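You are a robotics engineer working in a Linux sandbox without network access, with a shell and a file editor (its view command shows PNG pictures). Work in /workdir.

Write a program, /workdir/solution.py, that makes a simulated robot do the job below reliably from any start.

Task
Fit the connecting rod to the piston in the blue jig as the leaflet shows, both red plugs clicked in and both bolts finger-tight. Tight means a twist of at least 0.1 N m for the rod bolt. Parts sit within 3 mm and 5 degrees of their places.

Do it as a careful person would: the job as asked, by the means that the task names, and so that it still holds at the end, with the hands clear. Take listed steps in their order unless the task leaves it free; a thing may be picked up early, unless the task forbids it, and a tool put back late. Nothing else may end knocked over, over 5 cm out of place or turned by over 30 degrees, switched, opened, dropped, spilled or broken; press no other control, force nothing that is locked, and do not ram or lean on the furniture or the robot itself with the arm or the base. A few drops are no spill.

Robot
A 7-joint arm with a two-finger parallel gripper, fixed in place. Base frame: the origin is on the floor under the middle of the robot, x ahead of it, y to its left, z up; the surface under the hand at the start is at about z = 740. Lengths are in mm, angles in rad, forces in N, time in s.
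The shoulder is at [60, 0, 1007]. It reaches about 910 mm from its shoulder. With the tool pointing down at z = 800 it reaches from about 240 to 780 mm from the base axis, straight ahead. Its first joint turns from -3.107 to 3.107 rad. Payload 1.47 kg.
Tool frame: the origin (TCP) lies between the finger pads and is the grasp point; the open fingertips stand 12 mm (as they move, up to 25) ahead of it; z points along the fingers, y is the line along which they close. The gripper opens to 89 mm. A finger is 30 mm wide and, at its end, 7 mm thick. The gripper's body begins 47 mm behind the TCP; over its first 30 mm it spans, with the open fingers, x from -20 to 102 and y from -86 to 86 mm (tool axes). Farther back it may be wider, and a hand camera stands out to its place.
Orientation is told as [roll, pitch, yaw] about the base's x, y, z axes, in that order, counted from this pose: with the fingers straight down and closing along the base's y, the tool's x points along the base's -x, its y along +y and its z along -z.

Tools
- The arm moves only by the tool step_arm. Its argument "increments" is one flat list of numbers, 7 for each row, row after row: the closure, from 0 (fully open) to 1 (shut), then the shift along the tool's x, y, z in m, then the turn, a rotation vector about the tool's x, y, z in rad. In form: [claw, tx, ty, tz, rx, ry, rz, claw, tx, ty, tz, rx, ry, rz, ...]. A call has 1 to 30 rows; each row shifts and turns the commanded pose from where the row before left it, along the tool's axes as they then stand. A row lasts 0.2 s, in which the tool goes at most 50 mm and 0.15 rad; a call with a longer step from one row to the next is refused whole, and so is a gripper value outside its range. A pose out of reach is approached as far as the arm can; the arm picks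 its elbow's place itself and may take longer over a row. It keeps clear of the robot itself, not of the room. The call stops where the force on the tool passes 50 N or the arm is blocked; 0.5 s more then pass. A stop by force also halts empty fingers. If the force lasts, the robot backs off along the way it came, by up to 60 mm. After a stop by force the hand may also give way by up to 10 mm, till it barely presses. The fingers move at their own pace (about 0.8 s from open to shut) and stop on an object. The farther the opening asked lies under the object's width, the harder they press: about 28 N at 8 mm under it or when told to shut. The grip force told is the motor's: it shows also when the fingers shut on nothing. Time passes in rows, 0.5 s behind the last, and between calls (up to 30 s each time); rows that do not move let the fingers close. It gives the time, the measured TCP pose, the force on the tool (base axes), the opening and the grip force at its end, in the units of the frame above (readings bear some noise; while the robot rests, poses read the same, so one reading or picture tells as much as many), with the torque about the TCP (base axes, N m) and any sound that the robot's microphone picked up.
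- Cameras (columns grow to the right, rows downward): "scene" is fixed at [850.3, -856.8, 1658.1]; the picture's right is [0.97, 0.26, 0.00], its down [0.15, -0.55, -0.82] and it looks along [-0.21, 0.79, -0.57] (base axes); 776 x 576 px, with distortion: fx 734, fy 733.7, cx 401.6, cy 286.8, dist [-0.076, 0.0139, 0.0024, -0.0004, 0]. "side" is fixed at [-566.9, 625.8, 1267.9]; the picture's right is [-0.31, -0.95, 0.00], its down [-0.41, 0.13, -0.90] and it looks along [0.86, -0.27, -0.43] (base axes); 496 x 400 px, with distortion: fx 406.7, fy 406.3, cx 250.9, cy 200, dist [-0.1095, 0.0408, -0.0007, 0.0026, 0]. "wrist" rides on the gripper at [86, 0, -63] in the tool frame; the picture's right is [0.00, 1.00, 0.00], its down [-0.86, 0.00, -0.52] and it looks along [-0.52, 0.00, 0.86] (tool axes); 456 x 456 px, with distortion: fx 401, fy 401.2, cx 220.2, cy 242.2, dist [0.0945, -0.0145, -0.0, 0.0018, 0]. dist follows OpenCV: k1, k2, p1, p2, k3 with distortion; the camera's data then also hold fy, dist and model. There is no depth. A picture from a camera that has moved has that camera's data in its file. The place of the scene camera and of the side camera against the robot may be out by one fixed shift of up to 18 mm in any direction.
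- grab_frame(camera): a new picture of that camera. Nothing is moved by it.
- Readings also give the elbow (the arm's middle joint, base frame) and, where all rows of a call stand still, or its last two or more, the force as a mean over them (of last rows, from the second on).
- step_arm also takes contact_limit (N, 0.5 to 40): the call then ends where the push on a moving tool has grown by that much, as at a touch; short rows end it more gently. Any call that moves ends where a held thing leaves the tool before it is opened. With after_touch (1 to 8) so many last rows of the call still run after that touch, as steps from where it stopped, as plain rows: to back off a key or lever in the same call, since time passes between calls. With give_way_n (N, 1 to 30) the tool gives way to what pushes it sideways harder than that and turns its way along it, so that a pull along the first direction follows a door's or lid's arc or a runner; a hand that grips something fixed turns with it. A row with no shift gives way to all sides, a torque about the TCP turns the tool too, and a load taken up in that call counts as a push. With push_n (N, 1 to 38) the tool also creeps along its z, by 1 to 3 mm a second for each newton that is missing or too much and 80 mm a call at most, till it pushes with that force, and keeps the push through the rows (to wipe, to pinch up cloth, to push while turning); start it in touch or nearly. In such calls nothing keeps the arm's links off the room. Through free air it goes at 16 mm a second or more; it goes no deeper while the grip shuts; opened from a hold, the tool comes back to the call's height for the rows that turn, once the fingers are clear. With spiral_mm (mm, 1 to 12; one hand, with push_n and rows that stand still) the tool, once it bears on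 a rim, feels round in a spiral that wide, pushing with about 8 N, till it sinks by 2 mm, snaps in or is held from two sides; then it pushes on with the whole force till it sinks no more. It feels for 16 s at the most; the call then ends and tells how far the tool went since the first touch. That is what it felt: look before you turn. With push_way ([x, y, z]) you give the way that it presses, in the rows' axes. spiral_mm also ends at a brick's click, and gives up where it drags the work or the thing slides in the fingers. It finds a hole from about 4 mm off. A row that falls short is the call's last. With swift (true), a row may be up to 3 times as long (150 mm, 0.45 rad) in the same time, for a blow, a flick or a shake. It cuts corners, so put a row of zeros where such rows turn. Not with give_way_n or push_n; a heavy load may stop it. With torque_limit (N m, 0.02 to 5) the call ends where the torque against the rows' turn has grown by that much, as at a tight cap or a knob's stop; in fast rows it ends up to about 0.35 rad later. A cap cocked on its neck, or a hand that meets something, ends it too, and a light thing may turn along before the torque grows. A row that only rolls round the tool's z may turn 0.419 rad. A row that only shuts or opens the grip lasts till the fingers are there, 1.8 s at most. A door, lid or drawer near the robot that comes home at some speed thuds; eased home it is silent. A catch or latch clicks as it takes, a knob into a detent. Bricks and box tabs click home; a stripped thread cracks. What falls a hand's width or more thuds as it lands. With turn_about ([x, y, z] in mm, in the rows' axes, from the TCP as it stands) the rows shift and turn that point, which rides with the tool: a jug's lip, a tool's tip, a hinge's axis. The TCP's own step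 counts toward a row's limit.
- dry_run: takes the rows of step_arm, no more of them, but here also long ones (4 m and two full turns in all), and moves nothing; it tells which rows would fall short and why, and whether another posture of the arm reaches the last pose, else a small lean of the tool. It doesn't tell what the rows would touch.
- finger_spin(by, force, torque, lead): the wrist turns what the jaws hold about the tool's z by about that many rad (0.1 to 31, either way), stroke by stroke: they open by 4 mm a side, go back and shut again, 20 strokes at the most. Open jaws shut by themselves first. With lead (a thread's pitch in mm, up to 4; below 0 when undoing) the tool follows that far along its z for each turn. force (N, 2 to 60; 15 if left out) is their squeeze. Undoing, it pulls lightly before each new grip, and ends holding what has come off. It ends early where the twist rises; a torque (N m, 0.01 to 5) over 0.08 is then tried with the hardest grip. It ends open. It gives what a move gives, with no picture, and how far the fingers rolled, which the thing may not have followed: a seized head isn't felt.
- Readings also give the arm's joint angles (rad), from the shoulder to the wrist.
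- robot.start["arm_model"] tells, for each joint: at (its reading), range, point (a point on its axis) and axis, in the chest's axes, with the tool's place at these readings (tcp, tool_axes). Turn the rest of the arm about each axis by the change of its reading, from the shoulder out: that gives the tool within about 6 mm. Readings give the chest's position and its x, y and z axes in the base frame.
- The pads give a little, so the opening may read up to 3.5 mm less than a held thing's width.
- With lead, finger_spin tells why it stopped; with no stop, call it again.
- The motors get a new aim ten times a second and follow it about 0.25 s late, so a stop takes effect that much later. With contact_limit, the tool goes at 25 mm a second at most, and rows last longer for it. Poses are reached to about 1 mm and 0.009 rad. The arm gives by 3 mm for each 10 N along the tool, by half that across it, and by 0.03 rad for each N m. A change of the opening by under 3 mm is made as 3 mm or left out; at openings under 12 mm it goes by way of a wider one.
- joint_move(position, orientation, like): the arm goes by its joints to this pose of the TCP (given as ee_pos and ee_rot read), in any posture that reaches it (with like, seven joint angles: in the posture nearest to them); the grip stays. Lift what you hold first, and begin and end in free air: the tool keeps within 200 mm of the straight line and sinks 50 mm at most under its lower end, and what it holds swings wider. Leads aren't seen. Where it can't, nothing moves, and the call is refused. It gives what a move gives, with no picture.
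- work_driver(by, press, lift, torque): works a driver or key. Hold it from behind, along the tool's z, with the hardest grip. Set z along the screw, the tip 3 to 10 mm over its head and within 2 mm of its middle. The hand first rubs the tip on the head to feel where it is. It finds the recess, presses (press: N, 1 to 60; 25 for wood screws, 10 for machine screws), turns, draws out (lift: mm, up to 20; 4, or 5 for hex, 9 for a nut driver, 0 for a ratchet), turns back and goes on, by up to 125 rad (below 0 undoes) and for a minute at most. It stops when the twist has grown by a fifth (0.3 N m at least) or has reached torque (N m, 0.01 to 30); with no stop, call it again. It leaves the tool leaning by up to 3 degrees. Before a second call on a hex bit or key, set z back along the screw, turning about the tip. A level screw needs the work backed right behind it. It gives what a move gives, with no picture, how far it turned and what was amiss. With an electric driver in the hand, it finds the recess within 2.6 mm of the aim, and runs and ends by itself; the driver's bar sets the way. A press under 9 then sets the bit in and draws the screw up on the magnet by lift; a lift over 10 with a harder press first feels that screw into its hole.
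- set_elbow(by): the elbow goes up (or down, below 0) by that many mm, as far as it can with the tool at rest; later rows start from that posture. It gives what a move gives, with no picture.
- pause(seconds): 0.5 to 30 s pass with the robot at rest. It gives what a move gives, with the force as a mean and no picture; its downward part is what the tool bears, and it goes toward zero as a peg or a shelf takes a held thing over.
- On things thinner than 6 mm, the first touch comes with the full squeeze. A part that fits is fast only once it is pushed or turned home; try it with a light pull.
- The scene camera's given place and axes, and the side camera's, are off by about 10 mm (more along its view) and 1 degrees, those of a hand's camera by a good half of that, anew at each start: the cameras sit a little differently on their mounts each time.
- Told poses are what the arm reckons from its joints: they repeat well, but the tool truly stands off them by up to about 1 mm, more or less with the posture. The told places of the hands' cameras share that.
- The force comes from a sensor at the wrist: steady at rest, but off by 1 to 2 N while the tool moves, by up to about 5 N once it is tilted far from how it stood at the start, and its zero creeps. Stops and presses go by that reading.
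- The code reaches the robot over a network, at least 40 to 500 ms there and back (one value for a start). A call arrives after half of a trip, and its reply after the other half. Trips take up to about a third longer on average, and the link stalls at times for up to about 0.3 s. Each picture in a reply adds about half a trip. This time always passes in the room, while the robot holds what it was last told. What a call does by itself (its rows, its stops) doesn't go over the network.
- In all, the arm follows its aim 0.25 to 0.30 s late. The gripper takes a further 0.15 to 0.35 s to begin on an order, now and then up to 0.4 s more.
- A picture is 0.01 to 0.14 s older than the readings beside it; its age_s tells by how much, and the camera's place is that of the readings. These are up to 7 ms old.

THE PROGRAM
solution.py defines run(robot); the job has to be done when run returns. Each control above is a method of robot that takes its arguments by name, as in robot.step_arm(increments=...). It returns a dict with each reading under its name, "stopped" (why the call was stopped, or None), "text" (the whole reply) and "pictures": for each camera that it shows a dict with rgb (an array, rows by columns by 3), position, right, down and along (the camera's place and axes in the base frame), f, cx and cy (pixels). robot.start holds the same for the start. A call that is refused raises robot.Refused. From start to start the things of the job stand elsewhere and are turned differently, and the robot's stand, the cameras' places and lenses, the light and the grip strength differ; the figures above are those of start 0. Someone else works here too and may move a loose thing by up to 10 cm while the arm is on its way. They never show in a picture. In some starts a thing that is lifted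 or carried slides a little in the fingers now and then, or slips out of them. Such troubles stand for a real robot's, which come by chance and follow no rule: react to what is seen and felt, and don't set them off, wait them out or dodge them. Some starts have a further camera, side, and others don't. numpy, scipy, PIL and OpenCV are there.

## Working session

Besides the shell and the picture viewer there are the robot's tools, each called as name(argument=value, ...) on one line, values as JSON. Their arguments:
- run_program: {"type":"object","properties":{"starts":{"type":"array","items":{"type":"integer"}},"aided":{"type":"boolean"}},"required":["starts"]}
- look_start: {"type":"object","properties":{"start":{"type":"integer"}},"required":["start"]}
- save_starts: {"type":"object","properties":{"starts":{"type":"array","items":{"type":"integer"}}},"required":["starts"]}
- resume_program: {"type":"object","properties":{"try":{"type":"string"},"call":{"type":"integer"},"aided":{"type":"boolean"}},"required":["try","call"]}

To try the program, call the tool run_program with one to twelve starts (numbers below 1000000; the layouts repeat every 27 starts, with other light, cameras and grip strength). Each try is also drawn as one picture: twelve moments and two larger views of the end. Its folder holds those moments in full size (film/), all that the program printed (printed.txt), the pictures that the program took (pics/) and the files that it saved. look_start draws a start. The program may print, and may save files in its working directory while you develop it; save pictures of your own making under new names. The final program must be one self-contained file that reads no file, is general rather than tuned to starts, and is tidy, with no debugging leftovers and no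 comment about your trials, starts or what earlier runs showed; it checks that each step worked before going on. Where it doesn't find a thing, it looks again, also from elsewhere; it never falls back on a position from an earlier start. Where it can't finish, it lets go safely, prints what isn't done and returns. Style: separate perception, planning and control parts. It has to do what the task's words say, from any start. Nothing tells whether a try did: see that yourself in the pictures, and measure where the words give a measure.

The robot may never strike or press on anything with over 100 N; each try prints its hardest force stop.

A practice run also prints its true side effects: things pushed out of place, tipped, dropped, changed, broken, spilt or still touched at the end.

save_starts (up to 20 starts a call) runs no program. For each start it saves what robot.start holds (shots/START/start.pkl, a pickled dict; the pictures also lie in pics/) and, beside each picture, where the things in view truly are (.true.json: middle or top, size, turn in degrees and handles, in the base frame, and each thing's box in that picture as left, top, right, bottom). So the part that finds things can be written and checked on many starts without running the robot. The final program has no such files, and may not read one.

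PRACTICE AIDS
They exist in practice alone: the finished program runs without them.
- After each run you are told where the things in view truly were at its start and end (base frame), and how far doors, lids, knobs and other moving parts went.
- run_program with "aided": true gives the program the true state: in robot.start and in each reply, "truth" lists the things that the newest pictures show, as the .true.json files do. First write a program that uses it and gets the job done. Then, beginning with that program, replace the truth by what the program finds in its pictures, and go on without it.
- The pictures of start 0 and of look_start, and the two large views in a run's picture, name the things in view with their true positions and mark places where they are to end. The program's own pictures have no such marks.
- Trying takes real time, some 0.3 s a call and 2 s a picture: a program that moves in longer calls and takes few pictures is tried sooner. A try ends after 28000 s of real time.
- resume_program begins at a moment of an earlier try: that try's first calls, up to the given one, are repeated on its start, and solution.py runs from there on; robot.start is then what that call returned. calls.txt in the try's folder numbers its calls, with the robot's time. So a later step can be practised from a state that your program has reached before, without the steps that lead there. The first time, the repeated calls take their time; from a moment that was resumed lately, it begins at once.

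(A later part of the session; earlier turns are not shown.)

```bash
cd /workdir && cat src/q4_job.py dev.py mk.sh lib.py pics.py
```

```text
class Job:
    """Works through the leaflet: brings each part to its seat, makes it fast, and checks it."""

    TRIES = 7
    TIGHT = 0.15

    def __init__(self, arm, lookout):
        self.arm, self.lookout, self.scene, self.handler = arm, lookout, lookout.scene, Handler(arm, lookout)
        self.to_do = assembly(self.scene.jig)

    def work(self):
        for name, seat in list(self.to_do.items()):
            for attempt in range(self.TRIES):
                try:
                    self.handler.recover()
                    self.fit(name, seat, 0.5 * attempt)
                    break
                except Setback as setback:
                    print(f"{name}: {setback}")
            else:
                return
            del self.to_do[name]

    def fit(self, name, seat, boldness):
        if name not in self.scene.fitted:
            self.handler.fetch(seat, boldness)
            visit = self.handler.line_up(seat)
            (self.click_in if seat.kind is PLUG else self.put_in)(visit, seat)
            self.scene.fitted[name] = Part(seat.kind, seat.short(visit.gap if seat.kind is PIN else 0))
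            self.handler.leave(visit)
        if seat.kind is PIN:
            self.push_home(name, seat, boldness)
        elif seat.kind is BOLT:
            self.check(name, seat, 9)
            self.tighten(name, seat, boldness)
        elif name == "lower shell":
            self.check(name, seat, 4, rad(25))
            self.level(name, seat, boldness)
        if seat.kind not in (PIN, PLUG):
            self.check(name, seat)

    def put_in(self, visit, seat):
        """Lowers or slides the load into its seat, and feels for the hole if it lands on the rim."""
        arm, handler = self.arm, self.handler
        heavy = seat.kind in (ROD, PIN)
        beyond = 0 if seat.kind in (PIN, BOLT) else visit.gap + 3
        short = handler.advance(visit, seat.way, beyond, 8 if heavy else 4)
        for spiral in (3, 5):
            if short > 2.2 and handler.holds_load():
                arm.feel_in(seat.way, 8 if heavy else 6, spiral)
                short = handler.short_of(visit, seat.way)
        if short > 2.2 or not handler.holds_load():
            self.back_out(visit, seat)

    def click_in(self, visit, seat):
        """Presses a plug in, ever harder, till it clicks."""
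        arm, handler, clicks = self.arm, self.handler, self.arm.clicks
        handler.advance(visit, seat.way, 6, 8)
        for force in (12, 22, 36):
            if arm.clicks == clicks and handler.holds_load():
                arm.feel_in(seat.way, force, 2.5)
        if arm.clicks == clicks:
            self.back_out(visit, seat)
        arm.rest(2)
        arm.shift(arm.force / 6, 1.5, 20)

    def back_out(self, visit, seat):
        self.arm.shift(-seat.way * ((self.arm.aim[:3, 3] - visit.loaded[:3, 3]) @ seat.way), 3, 25)
        raise Setback("it does not go in")

    def reach_for(self, name, seat, holds, boldness):
        """Brings the empty hand to where it goes in to work on a fitted part with one of the holds."""
        holds.cost = holds.cost + boldness * DICE.random(len(holds))
        visit = visit_with(self.handler.space(self.scene.fitted[name]), seat, holds, AS_IT_IS)
        if visit is None:
            raise Setback("the hand cannot get at it")
        self.handler.approach(visit.loaded, visit.loaded_q, visit.width)
        self.handler.aim_by_sight(visit, self.lookout.picture())
        return visit

    def push_home(self, name, seat, boldness):
        """Pushes the pin to the piston's middle with the fingertips."""
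        pin = self.scene.fitted[name]
        run = gap(pin.T, seat.T)[0] + 12
        visit = self.reach_for(name, Seat(PIN, seat.T, seat.way, [run], [(3, 0, 0)]), pin_pushes(), boldness)
        short = self.handler.advance(visit, seat.way, 2.5, 20) + visit.gap
        pin.T = seat.short(max(short, 0))
        self.arm.shift(-seat.way * 16, 3, 20)
        if short > 2.8:
            raise Setback(f"it sticks {short:.0f} mm short of its place")

    def level(self, name, seat, boldness):
        """Presses both ends of the lower shell flush with the rod's split face."""
        visit = self.reach_for(name, Seat(SHELL, seat.T, -Z, [25], [(2, 0, 0)]), shell_presses(), boldness)
        self.handler.advance(visit, -Z, 5, 5)
        self.arm.slide(visit.loaded, 4, 10)

    def tighten(self, name, seat, boldness):
        """Screws a bolt in with the fingers till it is tight."""
        arm, holds = self.arm, bolt_turns(self.handler.space(), seat)
        visit = self.reach_for(name, Seat(BOLT, seat.T, -Z, [35], [(0, 0, 0)]), holds, boldness)
        if self.handler.advance(visit, -Z, 0, 5) > 2:
            arm.slide(visit.loaded, 4, 10)
            raise Setback("the fingers do not get round its head")
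        tight = any(arm.screw(12, self.TIGHT) for _ in range(4))
        arm.set_jaws(visit.width)
        arm.shift(Z * 35, 4, 10)
        if not tight:
            raise Setback("it does not get tight")

    def check(self, name, seat, slack=2.4, slant=rad(7)):
        """Looks whether a part sits in its seat; if not, it counts as loose again."""
        scene, part = self.scene, self.scene.fitted[name]
        views = self.lookout.close_look(part, 2, (40, 60))
        starts = [seat.short(rise) for rise in (0, 3, 6, 10)]
        found = best_fit(seat.kind, starts, views, scene.bodies(part), [2, 2, 3, 0.1, 0.1, 0.1])
        distance, angle = seat.kind.misfit(found.T, seat.T)
        if found.share > 0.22 and distance < slack and angle < slant:
            part.T = found.T if slack > 3 else seat.T
            return
        del scene.fitted[name]
        if found.share > 0.22:
            scene.loose.append(found)
        raise Setback(f"it sits {distance:.1f} mm and {math.degrees(angle):.0f} degrees off")

    def withdraw(self):
        """Empties the hand and draws the arm back from the bench."""
        self.handler.recover()
        self.handler.go_aloft()


def run(robot):
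    arm = Arm(robot)
    lookout = Lookout(arm)
    for attempt in range(3):
        try:
            lookout.survey(use_fixed_cameras=attempt == 0)
            break
        except Setback as setback:
            print(f"survey: {setback}")
    if lookout.scene is None:
        print("Not done: nothing was fitted, as the jig was not found.")
        return
    job = Job(arm, lookout)
    job.work()
    try:
        job.withdraw()
    except Setback as setback:
        print(f"withdrawing: {setback}")
    print(f"Not done: {', '.join(job.to_do)}." if job.to_do else "All parts are fitted.")


# ---- development only ----
import pickle,json,time,traceback,sys
LOG=open('log.txt','w'); SHOTS=[]; G={'J':np.eye(4),'calls':0,'clock':0,'depth':0}; START={}; T00=time.time()
np.set_printoptions(precision=2,suppress=True,linewidth=170)
def L(*a): print('  '*G['depth']+' '.join(map(str,a)),file=LOG,flush=True)
def rel(J,T):
    D=inv(J)@T; return '%s r%s'%(D[:3,3].round(1),np.degrees(rotvec(D[:3,:3])).round(1))
def at(p): return apply(inv(G['J']),p).round(1)
def desc(T):
    D=inv(G['J'])@T; return '%s tilt %.0f lean %.0f cam %.0f'%(D[:3,3].round(1),np.degrees(np.arccos(np.clip(-D[2,2],-1,1))),np.degrees(np.arcsin(D[2,1])),np.degrees(heading(D[:3,0])))
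def pdesc(p): return '%s %s z%s %.2f'%(p.kind.name,at(p.T[:3,3]),(G['J'][:3,:3].T@p.T[:3,2]).round(2),p.share)
def wrap(owner,name,after=None,before=None,nest=False):
    f=getattr(owner,name) if owner else globals()[name]
    def g(*a,**k):
        pre=before(*a,**k) if before else None
        G['depth']+=nest; t=time.process_time()
        try: r=f(*a,**k)
        finally: G['depth']-=nest
        G['dt']=time.process_time()-t
        if after: after(r,pre,*a,**k)
        return r
    setattr(owner,name,g) if owner else globals().__setitem__(name,g)
def shot(v,_,arm,mount):
    f=sys._getframe(2); tag=[]
    while f and len(tag)<2:
        if f.f_code.co_name not in('picture','<listcomp>','g','tour','close_look'): tag.append(f.f_code.co_name)
        f=f.f_back
    v.tag='%d %s'%(len(SHOTS),' '.join(tag)); v.n=len(SHOTS)
    SHOTS.append(dict(jpg=cv2.imencode('.png',v.rgb)[1],lens=dict(f=v.focal[0],fy=v.focal[1],cx=v.centre[0],cy=v.centre[1],dist=v.dist,position=v.told[:3,3],right=v.told[:3,0],down=v.told[:3,1],along=v.told[:3,2]),tag=v.tag,tool=v.tool,opening=v.opening,mount=mount,truth=G.get('truth'),call=G['calls'],
        bodies=[(next(k for k,m in MESHES.items() if m is b.mesh),b.T) for b in G['lookout'].scene.bodies()] if G.get('lookout') and G['lookout'].scene else [], load=G.get('handler') and G['handler'].load and (G['handler'].load.kind.name,G['handler'].load.hold)))
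MESHES={'jig':JIG,'piston':PISTON,'stand':STAND,'wide':WIDE_BOARD,'narrow':NARROW_BOARD,'leaflet':LEAFLET,**{k.name:k.mesh for k in STOCK}}
def N(): return '[c%d p%d]'%(G['calls'],len(SHOTS)-1)
def st(a): return '%s F%s op %.1f %s'%(at(a.T[:3,3]),(a.force@G['J'][:3,:3]).round(1),a.opening,(a.stopped or '').split(': ')[-1][:45])
wrap(Arm,'picture',shot)
def noted(r,_,a,reply):
    G['clock']=reply.get('clock',0)
    for l in reply.get('text','').split('\n'):
        if l.startswith('heard'): L('***',l,N())
wrap(Arm,'_note',noted)
wrap(Arm,'slide',lambda r,_,a,goal,step,touch: r or L('touch',touch,st(a),'to go %.1f'%gap(a.T,goal)[0],N()))
wrap(Arm,'feel_in',lambda r,p,a,way,f,s: L('spiral',f,s,'moved',((a.T[:3,3]-p)@G['J'][:3,:3]).round(1),st(a),N()),lambda a,*k:a.T[:3,3])
wrap(Arm,'screw',lambda r,_,a,*k: L('screw',r,G.get('rolled'),st(a),N()))
wrap(Arm,'true_up',lambda r,p,a: (p[0]>.8 or p[1]>.012) and L('true_up %.1f %.3f -> %.1f %.3f'%(*p,*gap(a.T,a.aim))),lambda a:gap(a.T,a.aim))
wrap(Router,'route',lambda r,_,*a: (r is None or G['dt']>1.5) and L('route',''.join('L' if l[2] else 'J' for l in r) if r else None,'%.0fs'%G['dt']))
wrap(Lookout,'__init__',lambda r,_,s,a: G.update(lookout=s)); wrap(Handler,'__init__',lambda r,_,s,*a: G.update(handler=s))
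wrap(Scene,'__init__',lambda r,_,s,jig: G.update(J=jig))
wrap(None,'calibrated',lambda r,_,m,j,V,*a: L('cal',rel(j,r[1]),'mount',rel(np.eye(4),r[0]),len(V)))
wrap(Scene,'chart_fixtures',lambda r,_,s,V: L('fixtures',*['%s %s'%(k,at(b.T[:3,3]).round()[:2]) for k,b in s.fixtures.items()],'%.0fs'%G['dt']))
wrap(Scene,'review',lambda r,p,s,V: L('review',len(V),'new:','; '.join(pdesc(x) for x in s.loose if x not in p),'doubts',[at(x).round()[:2].tolist() for x in r],'lacking',[k.name for k in s.lacking()],'%.0fs'%G['dt'],N()),lambda s,V:list(s.loose),True)
wrap(Scene,'confirm',lambda r,p,s,part,V: L('confirm',r,pdesc(part),'by %.1f mm %.1f deg'%tuple(np.array(part.kind.misfit(p,part.T))*[1,57.3]),N()),lambda s,part,V:part.T)
wrap(Lookout,'search',None,lambda s,k,around=None: L('search',k.name,None if around is None else at(around)),True)
wrap(None,'plan_transfer',lambda r,_,sp,j,part,seat,b: L('plan',r and (desc(r[0].tool),'w %.1f op %.0f'%(r[0].width,r[0].opening),'' if r[1] is seat else 'STAGE %s'%at(r[1].T[:3,3])),'%.0fs'%G['dt']))
wrap(Handler,'pick',lambda r,p,h,part,V,v: L('picked op %.1f F%s refit %.1f mm %.1f deg bias'%(h.arm.opening,h.arm.force.round(1),*np.array(part.kind.misfit(p,part.T))*[1,57.3]),drift(h.load.bias@inv(h.load.hold),inv(h.load.hold),part.mesh.middle).round(2),N()),lambda h,part,*a:part.T)
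wrap(Handler,'carry',lambda v,_,h,seat: L('carried',desc(v.tool),'gap',v.gap,'op',v.opening,N()))
wrap(None,'between_pads',lambda r,_,part,view,*a: L('pads %.2f'%r.share,(drift(inv(view.tool)@r.T,inv(view.tool)@part.T,part.mesh.middle)*[1,1,1,57.3,57.3,57.3]).round(1)[::2][:2],'%.1f deg'%(57.3*drift(inv(view.tool)@r.T,inv(view.tool)@part.T,part.mesh.middle)[4]),'p%d'%view.n))
wrap(None,'common_shift',lambda r,*a: L('jig seen',(r@G['J'][:3,:3]).round(1)))
wrap(Handler,'advance',lambda r,_,h,*a: L('advanced short %.1f'%r,st(h.arm),N()))
wrap(Handler,'leave',lambda r,_,h,*a: L('left',st(h.arm),N()))
wrap(Handler,'recover',None,lambda h: h.load and L('recover',st(h.arm),N()))
def bf(r,_,kind,starts,views,*a,**k):
    if sys._getframe(2).f_code.co_name=='check': L('check %.2f'%r.share,rel(pose(starts[0][:3,3],G['J'][:3,:3]),pose(r.T[:3,3],r.T[:3,:3]@starts[0][:3,:3].T@G['J'][:3,:3])),N())
wrap(None,'best_fit',bf)
def fitting(j,name,seat,b):
    G['depth']=0; L('==',name,b,N(),'clock %.0f real %.0f cpu %.0f'%(G['clock'],time.time()-T00,time.process_time()))
    pickle.dump(dict(state=snapshot(j)),open('state_%d.pkl'%G['calls'],'wb'))
def snapshot(j):
    s=j.scene; P=lambda p:(p.kind.name,p.T,p.share)
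    return dict(jig=s.jig,white=s.white,mount=j.lookout.mount,fixtures={k:b.T for k,b in s.fixtures.items()},loose=[P(p) for p in s.loose],fitted={k:P(p) for k,p in s.fitted.items()},to_do=list(j.to_do),aim=j.arm.aim,asked=j.arm.asked,start=START)
wrap(Job,'fit',None,fitting,True)
def setback(r,_,s,*a):
    L('!!!',*a,N()); G['fails']=G.get('fails',0)+1
    if 'is to be seen' in a[0] or G['fails']>14: raise SystemError('dev stop')
wrap(Setback,'__init__',setback)
_run=run
def run(robot):
    START.update({k:v for k,v in robot.start.items() if k!='pictures'}); G['truth']=robot.start.get('truth')
    def spy(f):
        def g(**k):
            G['calls']+=1; r=f(**k); G['truth']=r.get('truth',G['truth']); G['rolled']=r.get('fingers rolled'); return r
        return g
    for n in('step_arm','joint_move','grab_frame','finger_spin'): setattr(robot,n,spy(getattr(robot,n)))
    try:
        if 'RESUME' not in globals(): _run(robot)
        else:
            S=pickle.load(open(RESUME,'rb'))['state']; START.update(S['start']); K={k.name:k for k in STOCK}; G['calls']=int(RESUME.split('_')[-1][:-4])
            r=robot.pause(seconds=.5); robot.start={**S['start'],**r,'pictures':robot.grab_frame(camera='wrist')['pictures']}
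            def P(n,T,share): p=Part(K[n],T); p.share=share; return p
            arm=Arm(robot); arm.aim,arm.asked=S['aim'],S['asked']; lo=Lookout(arm); lo.mount=S['mount']; lo.camera.T=lo.camera.told@lo.mount; s=lo.scene=Scene(S['jig']); s.white=S['white']
            s.fixtures={k:Body(MESHES[k.split()[0]],T) for k,T in S['fixtures'].items()}; s.loose=[P(*p) for p in S['loose']]; s.fitted={k:P(*p) for k,p in S['fitted'].items()}
            job=Job(arm,lo); job.to_do={k:v for k,v in job.to_do.items() if k in S['to_do'][:STEPS]}; job.work(); job.withdraw(); print('left',list(job.to_do))
    except SystemError: print('dev stop')
    except Exception: L(traceback.format_exc()); raise
    finally:
        G['depth']=0; L('end',N(),'clock %.0f real %.0f cpu %.0f'%(G['clock'],time.time()-T00,time.process_time()))
        pickle.dump(dict(shots=SHOTS,start=START,jig=G['J'],mount=G['lookout'].mount),open('shots.pkl','wb'))
# mk.sh [RUN CALL [STEPS]] : dev build, optionally resuming from a saved state
cat src/*.py dev.py > solution.py
if [ -n "$1" ]; then echo "RESUME='$(ls -d /workdir/runs/$1*/state_$2.pkl | tail -1)'; STEPS=${3:-20}" >> solution.py; fi
python -m pyflakes solution.py 2>/dev/null | head
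# offline development helpers
import time,json,pickle,sys,glob,os
ORDER=sorted(glob.glob('/workdir/src/*.py'))
exec(compile(''.join(open(n).read() for n in ORDER),'ALL','exec'))
exec(open('/workdir/truthlib.py').read())
from mont import mont
np.set_printoptions(precision=2,suppress=True,linewidth=170)
def views_of(f,D=np.eye(4)):
    V=[]
    for s in pickle.load(open(f,'rb')):
        if 'wrist' in s['pictures']:
            d=s['pose']; v=View(s['pictures']['wrist'],pose(d['ee_pos'],Rotation.from_euler('xyz',d['ee_rot']).as_matrix()@TOOL_DOWN),d['opening']); v.T=v.told@D; v.tag=s.get('tag'); V.append(v)
    return V
def bgr(v,g=.75): return np.clip(255*(v.rgb[...,::-1]/255.)**g,0,255).astype(np.uint8)
def overlay(v,bodies,others=(),size=640,crop=True,pad=12,draw=True):
    os_=[Outline(v,b,[*others,*[x for x in bodies if x is not b]]) for b in bodies]
    uv=np.concatenate([o.uv for o in os_]) if crop else np.array([[pad,pad],v.size-pad])
    if not len(uv): uv=np.array([[pad,pad],v.size-pad])
    c=(uv.min(0)+uv.max(0))/2; r=(uv.max(0)-uv.min(0)).max()/2+pad; s=size/(2*r)
    g=-1 if v.T[2,1]>0 else 1
    M=np.array([[g*s,0,size/2-g*s*c[0]],[0,g*s,size/2-g*s*c[1]]])
    im=cv2.warpAffine(bgr(v),M,(size,size),flags=cv2.INTER_CUBIC)
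    if draw:
      for o in os_:
        for p in o.uv@M[:,:2].T+M[:,2]: cv2.circle(im,(int(p[0]*8),int(p[1]*8)),7,(0,255,0),-1,cv2.LINE_AA,3)
    return im
def load(run):
    f=sorted(glob.glob(f'/workdir/runs/{run}*/shots.pkl'))[-1]; d=pickle.load(open(f,'rb')); V=[]
    for s in d['shots']:
        v=View({**s['lens'],'rgb':cv2.imdecode(s['jpg'],1)},s['tool'],s['opening']); v.T=v.told@d.get('mount',s['mount']); v.tag=s['tag']; v.truth=s.get('truth'); V.append(v)
    return d,V
KINDS={k.name:k for k in STOCK}
def scene_of(st):
    J,F,P=pickle.load(open(f'/workdir/v/scene_{st}.pkl','rb')); M={'stand':STAND,'wide board':WIDE_BOARD,'narrow board':NARROW_BOARD,'leaflet':LEAFLET}
    fixed={n:Body(M[n],T) for n,T in F.items()}; fixed.update(jig=Body(JIG,J),piston=Body(PISTON,J),room=Body(ROOM,J))
    parts=[Part(KINDS[n],T) for n,T in P if apply(inv(J),T[:3,3])[0]>-400 and apply(inv(J),T[:3,3])[0]<610][:11]+[Part(ROD,F['stand']@pose([0,0,STAND_HEIGHT]))]
    for p in parts: p.T=settled(p,J[2,3])
    return Kinematics(pickle.load(open(f'/workdir/shots/{st}/start.pkl','rb'))),J,fixed,parts
def desc(T,jig):
    L=inv(jig)@T; return 'tilt %2.0f lean %3.0f cam %4.0f'%(np.degrees(np.arccos(np.clip(-L[2,2],-1,1))),np.degrees(np.arcsin(L[2,1])),np.degrees(heading(L[:3,0])))
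def state_at(st,name):
    K,jig,fixed,parts=scene_of(st); done=[]
    for n,seat in assembly(jig).items():
        c=[p for p in parts if p.kind is seat.kind]
        if seat.kind is SHELL: c.sort(key=lambda p:-p.T[2,2]*seat.T[2,2])
        if seat.kind is PLUG: c.sort(key=lambda p:-p.T[:3,2]@seat.T[:3,2])
        parts.remove(c[0])
        if n==name: return jig,Space(K,[*fixed.values(),*parts,*done]),c[0],seat
        done.append(Part(seat.kind,seat.T))
# pics.py RUN n n n ... [-o] : montage of program pictures (with -o: model overlay; -z: zoom on load/last body)
exec(open('/workdir/lib.py').read())
a=[x for x in sys.argv[2:] if x[0]!='-']; fl=[x for x in sys.argv[2:] if x[0]=='-']
f=sorted(glob.glob(f'/workdir/runs/{sys.argv[1]}*/shots.pkl'))[-1]; d=pickle.load(open(f,'rb')); ims=[]
M={'jig':JIG,'piston':PISTON,'stand':STAND,'wide':WIDE_BOARD,'narrow':NARROW_BOARD,'leaflet':LEAFLET,**{k.name:k.mesh for k in STOCK}}
for n in a:
    s=d['shots'][int(n)]; v=View({**s['lens'],'rgb':cv2.imdecode(s['jpg'],1)},s['tool'],s['opening']); v.T=v.told@s['mount']
    B=[Body(M[k],T) for k,T in s['bodies']]+([Body(M[s['load'][0]],v.tool@inv(s['load'][1]))] if s['load'] else [])
    z=[x[2:] for x in fl if x.startswith('-z')]
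    if z:
        c=[b for b in B if b.mesh is M[z[0]]]; b=min(c,key=lambda b:np.linalg.norm(v.project(b.middle)-v.centre))
        im=overlay(v,[b],[x for x in B if x is not b]+v.fingers,size=400,pad=30,draw='-o' in fl)
    else: im=overlay(v,B,v.fingers,size=456,crop=False,draw='-o' in fl)
    cv2.putText(im,s['tag'],(4,14),0,.45,(0,255,255),1); ims.append(im)
w=min(len(ims),3 if len(ims) in(5,6,9) else 4)
while len(ims)%w: ims.append(ims[0]*0)
if os.path.exists('v/a.png'): os.remove('v/a.png')
cv2.imwrite('v/a.png',np.vstack([np.hstack(ims[i:i+w]) for i in range(0,len(ims),w)]))
```

```bash
cd /workdir && cat runs/032_start1/log.txt | cut -c1-220 | head -70; ls runs/032_start1; head -30 runs/032_start1/calls.txt | cut -c1-160; cat v/plan_a.txt | head -60 | cut -c1-200
```

```text
cal [0.  1.3 1.7] r[ 0.2 -0.3 -0.3] mount [ 2.  -0.5 -1.2] r[-0.4 -0.2  0.1] 4
cal [-0.   0.1 -1.3] r[-0.   0.   0.4] mount [ 0.9 -0.7 -0.3] r[-0.3  0.1 -0.2] 20
fixtures stand [146.  51.] wide board [-200.  -16.] narrow board [273. -26.] leaflet [-545.  -13.] 4s
cal [-0.1 -0.1 -0.4] r[-0.  0.  0.] mount [ 1.  -0.4  0.1] r[-0.2  0.  -0.2] 25
fixtures stand [146.  51.] wide board [-200.  -16.] narrow board [273. -26.] leaflet [-545.  -13.] 3s
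review 25 new: core [392.9 -31.8  27.6] z[-0.58  0.81 -0.  ] 0.53; plug [-201.5  -35.4   26.7] z[ 1.   -0.08 -0.  ] 0.42; plug [ 275.2 -116.    26.5] z[-1.   -0.02  0.01] 0.46; pin [-272.   -52.3   21.9] z[-1.   -0.04  0
== rod 0.0 [c91 p24] clock 137 real 124 cpu 48
  confirm True rod [146.3  50.5 167.8] z[ 0. -0.  1.] 0.54 by 0.5 mm 0.1 deg [c100 p26]
  plan ('[146.3  50.5 161.3] tilt 0 lean 0 cam -75', 'w 24.0 op 37', '') 1s
  true_up 1.3 0.001 -> 1.3 0.001
  pads 0.62 [-0.1 -0. ] -0.1 deg p28
  picked op 24.1 F[ 0.1  0.6 -3.8] refit 0.4 mm 0.3 deg bias [-0.11  0.18 -0.02 -0.   -0.   -0.  ] [c113 p28]
  touch 12 [165.   48.3 253.5] F[ 0.1 -0.6  0.8] op 0.0 the held thing left the tool; the commanded p to go 47.5 [c114 p28]
  !!! the arm was stopped on its way (stopped in row 8: the held thing left the tool; the commanded pose is now the measured one) [c114 p28]
recover [165.   48.3 253.5] F[ 0.1 -0.6  0.8] op 0.0 the held thing left the tool; the commanded p [c114 p28]
== rod 0.5 [c115 p28] clock 208 real 163 cpu 50
  confirm False rod [146.   50.9 168.7] z[-0.  0.  1.] 0.00 by 0.0 mm 0.0 deg [c123 p30]
  search rod [146.2  50.8  92. ]
      confirm True shell [364.   41.7  -0.5] z[0. 0. 1.] 0.38 by 1.6 mm 0.3 deg [c151 p36]
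    review 6 new:  doubts [[60.0, -76.0], [252.0, -118.0], [279.0, 35.0]] lacking ['rod'] 6s [c151 p36]
      confirm True cap [  53.  -129.3    0.2] z[0. 0. 1.] 0.54 by 0.1 mm 0.1 deg [c163 p39]
    review 3 new:  doubts [[-57.0, -73.0], [57.0, -73.0], [123.0, -22.0]] lacking ['rod'] 8s [c163 p39]
      confirm True plug [ 275.  -116.4   27.1] z[-1.   -0.02  0.  ] 0.46 by 0.7 mm 0.5 deg [c173 p42]
    review 3 new:  doubts [] lacking ['rod'] 0s [c173 p42]
      confirm True shell [363.2  41.9  -0.5] z[0. 0. 1.] 0.58 by 0.8 mm 0.3 deg [c183 p45]
      confirm True shell [374.5 117.1  25.8] z[-0. -0. -1.] 0.57 by 0.6 mm 0.2 deg [c183 p45]
    review 3 new:  doubts [[171.0, 47.0]] lacking ['rod'] 2s [c183 p45]
  search rod None
    fixtures stand [146.  51.] wide board [-200.  -16.] narrow board [274. -26.] leaflet [-544.  -13.] 3s
      confirm True core [393.3 -32.1  27.6] z[-0.59  0.81 -0.  ] 0.49 by 0.5 mm 0.5 deg [c239 p61]
      confirm True plug [-201.5  -35.6   27. ] z[ 1.   -0.08 -0.  ] 0.46 by 0.4 mm 0.2 deg [c239 p61]
      confirm True plug [ 275.3 -116.1   26.5] z[-1.   -0.02  0.01] 0.44 by 0.8 mm 0.4 deg [c239 p61]
      confirm True pin [-272.1  -52.2   21.9] z[-1.   -0.03  0.  ] 0.43 by 0.1 mm 0.4 deg [c239 p61]
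      confirm True cap [  53.1 -129.     0.2] z[0. 0. 1.] 0.59 by 0.4 mm 0.0 deg [c239 p61]
      confirm True sleeve [ -79.6 -121.1    8.3] z[0. 0. 1.] 0.57 by 0.2 mm 0.0 deg [c239 p61]
      confirm True sleeve [-236.3 -119.8   15.5] z[-0.03  0.08  1.  ] 0.52 by 1.1 mm 6.4 deg [c239 p61]
      confirm True bolt [-202.3   45.5   16.4] z[0.67 0.73 0.12] 0.49 by 0.3 mm 0.0 deg [c239 p61]
      confirm True shell [363.4  42.5  -0.5] z[0. 0. 1.] 0.59 by 0.6 mm 0.1 deg [c239 p61]
      confirm True bolt [-244.5   61.    16.4] z[ 0.96 -0.25  0.12] 0.39 by 0.2 mm 0.2 deg [c239 p61]
      confirm True shell [374.6 117.7  25.8] z[-0. -0. -1.] 0.56 by 0.6 mm 0.1 deg [c239 p61]
    review 16 new: shell [ 277.8 -129.4   29.8] z[ 0.18  0.11 -0.98] 0.33; shell [363.4  42.4  -0.5] z[0. 0. 1.] 0.53 doubts [[375.0, -49.0]] lacking [] 8s [c239 p61]
  confirm False rod [146.1  50.7 168.2] z[-0.  0.  1.] 0.00 by 0.0 mm 0.0 deg [c248 p63]
  search rod [146.1  50.6  91.4]
    review 6 new:  doubts [[174.0, 44.0], [60.0, -76.0], [144.0, -157.0]] lacking ['rod'] 7s [c275 p69]
    review 3 new:  doubts [[165.0, 41.0], [156.0, 26.0], [138.0, 29.0]] lacking ['rod'] 10s [c292 p72]
      confirm True cap [  53.2 -129.3    0.2] z[0. 0. 1.] 0.52 by 0.3 mm 0.2 deg [c306 p75]
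    review 3 new:  doubts [[-57.0, -73.0], [57.0, -73.0], [126.0, -22.0]] lacking ['rod'] 7s [c306 p75]
    review 3 new:  doubts [[60.0, -73.0]] lacking ['rod'] 2s [c317 p78]
  !!! no rod is to be seen [c317 p78]
== rod 1.0 [c317 p78] clock 547 real 414 cpu 111
  search rod None
    fixtures stand [146.  51.] wide board [-200.  -16.] narrow board [275. -23.] leaflet [-544.  -13.] 3s
      confirm True core [393.  -31.9  27.6] z[-0.58  0.82 -0.  ] 0.52 by 0.4 mm 0.9 deg [c373 p94]
      confirm True plug [-201.6  -35.5   26.8] z[ 1.   -0.08 -0.  ] 0.44 by 0.3 mm 0.2 deg [c373 p94]
      confirm True plug [ 274.4 -113.    26.6] z[-1.   -0.02  0.01] 0.45 by 3.3 mm 0.4 deg [c373 p94]
      confirm True pin [-271.7  -52.1   21.9] z[-1.   -0.03  0.  ] 0.41 by 0.4 mm 0.0 deg [c373 p94]
      confirm True cap [  53.1 -128.9    0.2] z[0. 0. 1.] 0.58 by 0.3 mm 0.2 deg [c373 p94]
      confirm True sleeve [ -79.6 -121.1    8.3] z[0. 0. 1.] 0.56 by 0.0 mm 0.0 deg [c373 p94]
      confirm True sleeve [-236.4 -120.    15.3] z[-0.02  0.07  1.  ] 0.56 by 0.3 mm 0.9 deg [c373 p94]
      confirm True bolt [-202.4   45.3   16.4] z[0.67 0.73 0.12] 0.46 by 0.2 mm 0.2 deg [c373 p94]
      confirm True bolt [-244.8   61.1   16.4] z[ 0.96 -0.24  0.12] 0.41 by 0.2 mm 0.2 deg [c373 p94]
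      confirm True shell [374.6 117.4  25.8] z[-0. -0. -1.] 0.57 by 0.3 mm 0.1 deg [c373 p94]
      confirm False shell [ 277.8 -129.4   29.8] z[ 0.18  0.11 -0.98] 0.33 by 0.0 mm 0.0 deg [c373 p94]
    review 16 new:  doubts [[171.0, 44.0], [189.0, 44.0], [159.0, 29.0]] lacking [] 13s [c373 p94]
  confirm False rod [145.9  50.6 168.1] z[-0. -0.  1.] 0.00 by 0.0 mm 0.0 deg [c383 p96]
  search rod [145.9  50.7  91.3]
    review 6 new:  doubts [[153.0, 47.0], [255.0, 2.0], [180.0, 44.0]] lacking ['rod'] 11s [c411 p102]
    review 3 new:  doubts [[168.0, 44.0], [189.0, 41.0], [138.0, 56.0]] lacking ['rod'] 8s [c429 p105]
    review 3 new: cap [286.6   6.8  27.9] z[-0.97  0.23 -0.03] 0.43 doubts [[162.0, 50.0], [234.0, 5.0], [234.0, 32.0]] lacking ['rod'] 10s [c442 p108]
      confirm True cap [286.4   6.6  28.1] z[-0.97  0.23 -0.02] 0.47 by 0.5 mm 0.5 deg [c458 p111]
calls.txt
film
film.png
log.txt
pics
printed.txt
shots.pkl
solution.py
state_115.pkl
state_317.pkl
state_458.pkl
state_596.pkl
state_738.pkl
state_877.pkl
state_91.pkl
1 3.2 s joint_move
2 4.2 s step_arm
3 4.3 s grab_frame
4 6.4 s joint_move
5 8.4 s joint_move
6 10.8 s step_arm
7 11.8 s step_arm
8 11.9 s grab_frame
9 14.2 s joint_move
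10 15.2 s step_arm
11 15.2 s grab_frame
12 17.7 s joint_move
13 20.1 s joint_move
14 22.5 s joint_move
15 23.5 s step_arm
16 23.6 s grab_frame
17 28.0 s joint_move
18 29.8 s step_arm
19 30.0 s grab_frame
20 31.8 s joint_move
21 32.8 s step_arm
22 32.8 s grab_frame
23 34.4 s joint_move
24 35.5 s step_arm
25 35.6 s grab_frame
26 38.4 s joint_move
27 41.1 s joint_move
28 42.1 s step_arm
29 42.1 s grab_frame
30 43.7 s joint_move
0 rod          [160. -53.] pick tilt  0 lean   0 cam   98 w 24.0 op 13 | put 0.0 tilt  0 lean  -0 cam   90 gap 0  t 0.7 0.0 J J
0 pin          [-265.   41.] pick tilt 10 lean  -0 cam -124 w 27.0 op 13 | put 2.1 tilt 10 lean  -0 cam -180 gap 37  t 15.1 0.2 J JL
0 right plug   [ 275. -107.] pick tilt  1 lean   0 cam   -1 w 15.5 op 13 | put 2.8 tilt 75 lean -75 cam    0 gap 0  t 1.0 0.6 J JL
0 left plug    [-205.  -30.] pick tilt 13 lean  -0 cam -180 w 15.5 op 13 | put 0.2 tilt 14 lean  -0 cam -180 gap 0  t 1.2 0.2 J JL
0 rear sleeve  [-100.   79.] pick tilt  6 lean  -3 cam  180 w 11.4 op 12 | put 0.3 tilt  0 lean  -0 cam   75 gap 1.5  t 8.6 0.4 JL LJL
0 front sleeve [-61. 126.] pick tilt 15 lean  -0 cam -135 w 11.4 op 12 | put 1.1 tilt 15 lean  -0 cam   90 gap 3  t 8.6 0.5 JJ LJ
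0 lower shell  [398.  99.] pick tilt 45 lean  -0 cam   86 w 23.7 op 13 | put 1.1 tilt 45 lean  -0 cam  105 gap 0 STAGE [  60. -127.    0.] t 5.5 0.2 J LJ
0 lower shell  [  60. -127.] pick tilt  0 lean   0 cam  -75 w 23.7 op 13 | put 0.0 tilt  0 lean   0 cam  -45 gap 0 STAGE [  60. -127.    0.] t 7.0 0.0 J J
0 lower shell  [  60. -127.] pick tilt  0 lean   0 cam  -45 w 23.7 op 13 | put 0.0 tilt  0 lean   0 cam  -45 gap 0 STAGE [  60. -127.    0.] t 7.0 0.0 J J
0 lower shell  [  60. -127.] pick tilt  0 lean   0 cam  -45 w 23.7 op 13 | put 0.0 tilt  0 lean   0 cam  -45 gap 0 STAGE [  60. -127.    0.] t 7.1 0.0 J J
0 lower shell LOOP
0 core         [ 434. -108.] pick tilt 15 lean   0 cam    9 w 31.6 op 13 | put 0.0 tilt  0 lean   0 cam   90 gap 0  t 0.8 0.2 J LJ
0 cap          [424.   2.] pick tilt 30 lean  -0 cam   91 w 24.0 op 13 | put 1.9 tilt 30 lean  -0 cam   90 gap 3  t 0.7 0.0 J J
0 rear bolt    [-288. -135.] pick tilt  0 lean  -0 cam   80 w 13.6 op 13 | put 2.1 tilt 90 lean   0 cam  -15 gap 8  t 6.3 0.2 J JJ
0 front bolt   [-216.  139.] pick tilt 24 lean  -5 cam -102 w 20.0 op 4 | put 0.4 tilt 24 lean  -5 cam  -72 gap 0 STAGE [435. -94.   8.] t 12.1 0.7 JL LJJ
0 front bolt   [435. -94.] pick tilt 53 lean  -0 cam -111 w 13.6 op 13 | put 0.7 tilt 30 lean  -0 cam  150 gap 8  t 5.7 0.2 J JL
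2 rod          [152. -60.] pick tilt  0 lean   0 cam   96 w 24.0 op 13 | put 0.0 tilt  0 lean   0 cam   90 gap 0  t 0.7 0.0 J J
2 pin          [-127.  -81.] pick tilt 20 lean   0 cam  -19 w 27.0 op 13 | put 1.7 tilt 20 lean  -0 cam  180 gap 37  t 17.3 0.4 JL LJL
2 right plug   [272. -89.] pick tilt  0 lean   0 cam    1 w 15.5 op 13 | put 2.7 tilt 75 lean -75 cam   -0 gap 0  t 1.0 2.1 J JLLL
2 left plug    [-205.   -5.] pick tilt 14 lean  -0 cam -180 w 15.5 op 13 | put 0.2 tilt 14 lean  -0 cam -180 gap 0  t 1.3 0.3 JL JL
2 rear sleeve  [-171. -146.] pick tilt  0 lean  -0 cam   90 w 11.4 op 12 | put 0.3 tilt  0 lean   0 cam   60 gap 1.5  t 9.5 0.2 J JL
2 front sleeve [-29. 123.] pick tilt 45 lean   0 cam   30 w 11.4 op 12 | put 1.0 tilt 45 lean  -0 cam  120 gap 0 STAGE [-100.  -52.    8.] t 11.8 0.9 JL LJL
2 front sleeve [-100.  -52.] pick tilt  0 lean  -0 cam -180 w 11.4 op 12 | put 0.3 tilt  0 lean   0 cam   60 gap 1.5  t 13.0 0.2 J LJ
2 lower shell  [ -54. -116.] pick tilt 45 lean   0 cam  -10 w 52.8 op 13 | put 0.7 tilt 45 lean   0 cam  -30 gap 0 STAGE [380. -22.  26.] t 5.0 0.6 J LJL
2 lower shell  [380. -22.] pick tilt  0 lean  -0 cam   60 w 23.7 op 13 | put 1.4 tilt  0 lean   0 cam   90 gap 6  t 2.7 0.2 J LJ
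2 core         [ 408. -110.] pick tilt  0 lean   0 cam   14 w 31.6 op 13 | put 0.0 tilt  0 lean   0 cam   90 gap 0  t 0.9 0.2 J LJ
2 upper shell  [411.  59.] pick tilt 15 lean  -0 cam   75 w 23.7 op 13 | put 1.6 tilt 15 lean   0 cam   90 gap 9  t 0.6 0.2 J JJ
2 cap          [501.  -1.] pick tilt 20 lean   0 cam    1 w 24.0 op 13 | put 0.9 tilt 20 lean   0 cam   90 gap 1.5  t 0.7 0.0 J J
2 rear bolt    [-275.  -56.] pick tilt  8 lean  -0 cam  105 w 13.6 op 13 | put 1.9 tilt 75 lean  -0 cam -180 gap 13  t 7.2 0.3 J JL
2 front bolt   [-279.   49.] pick tilt 40 lean   0 cam    0 w 13.6 op 13 | put 0.7 tilt 30 lean  -0 cam  150 gap 8  t 6.1 0.2 J JL
4 rod          [148. -25.] pick tilt  0 lean   0 cam   81 w 24.0 op 13 | put 0.0 tilt  0 lean   0 cam   90 gap 0  t 0.7 0.0 J J
4 pin          [-136.  -23.] pick tilt 10 lean   0 cam -158 w 27.0 op 13 | put 2.1 tilt 10 lean  -0 cam  180 gap 37  t 17.8 0.2 J JL
4 right plug   [266. -75.] pick tilt  7 lean   0 cam  178 w 15.5 op 13 | put 2.8 tilt 60 lean  60 cam  174 gap 0  t 1.3 1.3 JL LJLL
4 left plug    [-216.  -39.] pick tilt  0 lean  -0 cam   -4 w 15.5 op 13 | put 0.3 tilt 26 lean   0 cam  -60 gap 0 STAGE [ 359. -110.   17.] t 6.5 0.6 J LJJ
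4 left plug    [ 359. -110.] pick tilt 12 lean  -0 cam  120 w 15.5 op 13 | put 0.2 tilt 14 lean  -0 cam -180 gap 0  t 1.0 0.4 J LJL
4 rear sleeve  [-97.  63.] pick tilt  0 lean   0 cam -165 w 11.4 op 12 | put 0.3 tilt  0 lean  -0 cam  150 gap 1.5  t 12.8 0.3 J JJ
4 front sleeve [-144.   42.] pick tilt  0 lean  -0 cam   90 w 11.4 op 12 | put 0.3 tilt  0 lean  -0 cam  150 gap 1.5  t 14.4 0.5 JL JL
4 lower shell  [ 126. -138.] pick tilt  0 lean   0 cam  -69 w 23.7 op 13 | put 1.4 tilt  0 lean   0 cam   90 gap 6  t 5.1 0.4 JL LJ
4 core         [441.  66.] pick tilt 15 lean  -0 cam   63 w 31.6 op 13 | put 0.0 tilt  0 lean   0 cam   90 gap 0  t 0.9 0.4 JJ JJ
4 upper shell  [365. -33.] pick tilt  0 lean  -0 cam  112 w 23.7 op 13 | put 1.4 tilt  0 lean   0 cam   90 gap 9  t 0.7 0.2 J JL
4 cap          [454. -96.] pick tilt  0 lean  -0 cam  -19 w 24.0 op 13 | put 0.9 tilt  0 lean   0 cam   90 gap 3  t 0.9 0.2 J JJ
4 rear bolt    [ -65. -141.] pick tilt  7 lean  -0 cam   87 w 13.6 op 13 | put 2.1 tilt 90 lean   0 cam    1 gap 8  t 8.0 0.4 JL LJ
4 front bolt   [-271.  127.] pick tilt 16 lean  -1 cam  -80 w 52.0 op 4 | put 0.1 tilt  3 lean  -3 cam   68 gap 0 STAGE [407. -79.   8.] t 15.4 0.8 JJ LJJ
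4 front bolt   [407. -79.] pick tilt 38 lean  -0 cam  -13 w 13.6 op 13 | put 1.1 tilt 45 lean   0 cam  -30 gap 13  t 7.1 0.2 J JL
6 rod          [163. -37.] pick tilt  0 lean   0 cam   88 w 24.0 op 13 | put 0.0 tilt  0 lean   0 cam   90 gap 0  t 0.6 0.0 J J
6 pin          [-120.  -71.] pick tilt 10 lean  -0 cam  123 w 27.0 op 13 | put 2.1 tilt 10 lean  -0 cam  180 gap 37  t 14.1 0.2 J JL
6 right plug   [276. -97.] pick tilt  1 lean   0 cam   -2 w 15.5 op 13 | put 2.9 tilt 75 lean -75 cam   -0 gap 0  t 0.8 1.2 JJ JLL
6 left plug    [-200.  -50.] pick tilt 14 lean  -0 cam  177 w 15.5 op 13 | put 0.2 tilt 14 lean  -0 cam -180 gap 0  t 1.1 0.3 JL LJL
6 rear sleeve  [  19. -108.] pick tilt  0 lean   0 cam -100 w 11.4 op 12 | put 2.6 tilt 90 lean   0 cam  164 gap 1.5  t 11.1 0.8 JL LJL
6 front sleeve [-205. -137.] pick tilt  4 lean  -0 cam  150 w 11.4 op 12 | put 0.3 tilt  0 lean  -0 cam   45 gap 1.5  t 13.9 0.6 J JL
6 lower shell  [478. -29.] pick tilt 45 lean  -0 cam  175 w 52.8 op 13 | put 0.8 tilt 45 lean   0 cam  -30 gap 0 STAGE [  40. -127.   26.] t 4.8 0.3 J JJL
6 lower shell  [  40. -127.] pick tilt  0 lean  -0 cam   60 w 23.7 op 13 | put 1.4 tilt  0 lean   0 cam   90 gap 6  t 2.6 0.2 J LJ
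6 core         [ 135. -139.] pick tilt 15 lean   0 cam    3 w 31.6 op 13 | put 0.0 tilt  0 lean   0 cam   90 gap 0  t 1.0 0.3 J LJ
6 upper shell  [411.  11.] pick tilt 15 lean  -0 cam   84 w 23.7 op 13 | put 1.6 tilt 15 lean   0 cam   90 gap 9  t 0.6 0.2 J LJ
6 cap          [ 437. -124.] pick tilt  0 lean   0 cam    8 w 24.0 op 13 | put 0.9 tilt  0 lean   0 cam   90 gap 3  t 0.7 0.2 J LJ
6 rear bolt    [-329.  126.] pick tilt  7 lean   0 cam  -84 w 7.3 op 13 | put 0.7 tilt  7 lean   0 cam   -0 gap 0 STAGE [  27. -127.    8.] t 6.5 0.9 JL LJL
6 rear bolt    [  27. -127.] pick tilt  8 lean   0 cam   -0 w 13.6 op 13 | put 1.8 tilt 75 lean  -0 cam  -15 gap 13  t 6.3 0.5 JL JL
6 front bolt   [-178. -115.] pick tilt 38 lean  -0 cam  126 w 13.6 op 13 | put 1.1 tilt 45 lean  -0 cam  -30 gap 13  t 6.9 0.6 JJ JJJ
8 rod          [153.  20.] pick tilt  0 lean  -0 cam  105 w 24.0 op 13 | put 0.0 tilt  0 lean   0 cam   90 gap 0  t 0.6 0.2 J LJ
8 pin          [  37. -113.] pick tilt 10 lean   0 cam    3 w 27.0 op 7 | put 2.1 tilt 10 lean  -0 cam  180 gap 37  t 12.8 0.7 JJ LJJL
```

```bash
cd /workdir && sh mk.sh
```

```text
(no output)
```

run_program(starts=[0,2,4], aided=true)

```text
start 0: the program ran to its end; ended at 1352 s after 651 calls; force stops 0; side effects: none; picture: runs/033_start0/film.png
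truly, at the start (base frame, mm): connecting rod middle [624.0, 129.0, 831.0], turned -37.0 degrees; rod bearing cap middle [850.0, -18.0, 757.0], turned -44.0 degrees; bare piston middle [549.0, 280.0, 790.0], turned -45.0 degrees; gudgeon pin middle [391.0, 497.0, 762.0], turned 11.0 degrees; bearing shell middle [726.0, 236.0, 753.0], turned 52.0 degrees; bearing shell middle [899.0, 68.0, 753.0], turned -49.0 degrees; yellow transit core middle [778.0, -103.0, 768.0], turned -125.0 degrees; dowel sleeve middle [595.0, 412.0, 748.0], turned -42.0 degrees; dowel sleeve middle [535.0, 406.0, 748.0], turned -166.0 degrees; red pin plug middle [385.0, 402.0, 767.0], turned 128.0 degrees; red pin plug middle [666.0, 12.0, 767.0], turned 127.0 degrees; rod bolt middle [506.0, 530.0, 746.0], turned -64.0 degrees; rod bolt middle [261.0, 396.0, 752.0], turned 126.0 degrees; rod leaflet middle [129.0, 685.0, 873.0], turned -34.0 degrees
truly, at the end (base frame, mm): connecting rod middle [548.0, 280.0, 859.0], turned -45.0 degrees; rod bearing cap middle [850.0, -18.0, 757.0], turned -44.0 degrees; bare piston middle [549.0, 280.0, 790.0], turned -45.0 degrees; gudgeon pin middle [549.0, 280.0, 801.0], turned -45.0 degrees; bearing shell middle [549.0, 278.0, 949.0], turned 135.0 degrees; yellow transit core middle [549.0, 279.0, 935.0], turned -45.0 degrees; dowel sleeve middle [574.0, 306.0, 937.0], turned 55.0 degrees; dowel sleeve middle [522.0, 254.0, 937.0], turned -19.0 degrees; red pin plug middle [523.0, 306.0, 801.0], turned -134.0 degrees; red pin plug middle [575.0, 253.0, 801.0], turned 45.0 degrees; rod bolt middle [261.0, 397.0, 752.0], turned 127.0 degrees; orange rod stand middle [630.0, 137.0, 816.0], turned -37.0 degrees
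rear sleeve: the sleeve cannot be brought to its place as it is held
front sleeve: it does not go in
front sleeve: it sits 4.9 mm and 22 degrees off
upper shell: it sits 3.4 mm and 7 degrees off
upper shell: there is no way to take the shell
upper shell: there is no way to take the shell
upper shell: there is no way to take the shell
upper shell: there is no way to take the shell
upper shell: there is no way to take the shell
upper shell: there is no way to take the shell
Not done: upper shell, cap, rear bolt, front bolt.

start 2: the program ran to its end; ended at 1916 s after 770 calls; force stops 0; side effects: none; picture: runs/033_start2/film.png
truly, at the start (base frame, mm): 
truly, at the end (base frame, mm): connecting rod middle [586.0, -90.0, 859.0], turned -91.0 degrees; rod bearing cap middle [586.0, -89.0, 953.0], turned 89.0 degrees; bare piston middle [586.0, -90.0, 790.0], turned -91.0 degrees; gudgeon pin middle [586.0, -89.0, 801.0], turned 89.0 degrees; bearing shell middle [586.0, -90.0, 923.0], turned -91.0 degrees; bearing shell middle [586.0, -89.0, 949.0], turned -91.0 degrees; yellow transit core middle [586.0, -90.0, 935.0], turned 89.0 degrees; dowel sleeve middle [623.0, -90.0, 937.0], turned 115.0 degrees; red pin plug middle [586.0, -53.0, 801.0], turned 180.0 degrees; red pin plug middle [586.0, -127.0, 801.0], turned -1.0 degrees; rod bolt middle [622.0, -90.0, 947.0], turned -112.0 degrees; rod bolt middle [549.0, -89.0, 947.0], turned 180.0 degrees; orange rod stand middle [536.0, -241.0, 816.0], turned -84.0 degrees
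rear bolt: it sits 2.8 mm and 8 degrees off
All parts are fitted.

start 4: the program ran to its end; ended at 2004 s after 898 calls; force stops 0; side effects: none; picture: runs/033_start4/film.png
truly, at the start (base frame, mm): connecting rod middle [461.0, -188.0, 831.0], turned -99.0 degrees; rod bearing cap middle [390.0, -494.0, 757.0], turned -19.0 degrees; bare piston middle [486.0, -40.0, 790.0], turned -90.0 degrees; gudgeon pin middle [463.0, 96.0, 761.0], turned 112.0 degrees; bearing shell middle [348.0, -166.0, 753.0], turned -69.0 degrees; bearing shell middle [453.0, -405.0, 753.0], turned -68.0 degrees; yellow transit core middle [552.0, -481.0, 768.0], turned 63.0 degrees; dowel sleeve middle [549.0, 57.0, 748.0], turned -148.0 degrees; dowel sleeve middle [528.0, 104.0, 756.0], turned 123.0 degrees; red pin plug middle [447.0, 174.0, 767.0], turned 79.0 degrees; red pin plug middle [411.0, -304.0, 767.0], turned 81.0 degrees; rod bolt middle [609.0, 244.0, 747.0], turned 50.0 degrees; rod bolt middle [358.0, 25.0, 747.0], turned -61.0 degrees; orange rod stand middle [471.0, -189.0, 816.0], turned -99.0 degrees; narrow parts board middle [501.0, -310.0, 753.0], turned -92.0 degrees; wide parts board middle [467.0, 175.0, 759.0], turned -94.0 degrees
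truly, at the end (base frame, mm): connecting rod middle [486.0, -40.0, 859.0], turned -91.0 degrees; rod bearing cap middle [487.0, -39.0, 953.0], turned 89.0 degrees; bare piston middle [486.0, -40.0, 790.0], turned -89.0 degrees; gudgeon pin middle [486.0, -40.0, 801.0], turned 91.0 degrees; bearing shell middle [487.0, -42.0, 923.0], turned 89.0 degrees; bearing shell middle [485.0, -42.0, 949.0], turned -91.0 degrees; yellow transit core middle [486.0, -41.0, 935.0], turned 89.0 degrees; dowel sleeve middle [523.0, -40.0, 937.0], turned -122.0 degrees; red pin plug middle [485.0, -3.0, 801.0], turned -179.0 degrees; red pin plug middle [486.0, -77.0, 801.0], turned 1.0 degrees; rod bolt middle [523.0, -40.0, 947.0], turned 68.0 degrees; rod bolt middle [450.0, -39.0, 947.0], turned 52.0 degrees; orange rod stand middle [471.0, -189.0, 816.0], turned -99.0 degrees; wide parts board middle [467.0, 175.0, 759.0], turned -94.0 degrees
front sleeve: it sits 1.4 mm and 9 degrees off
front sleeve: it sits 5.1 mm and 24 degrees off
front sleeve: it sits 1.3 mm and 8 degrees off
front sleeve: it sits 1.1 mm and 8 degrees off
front bolt: the bolt cannot be brought to its place as it is held
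front bolt: the bolt cannot be brought to its place as it is held
front bolt: the bolt cannot be brought to its place as it is held
All parts are fitted.
```

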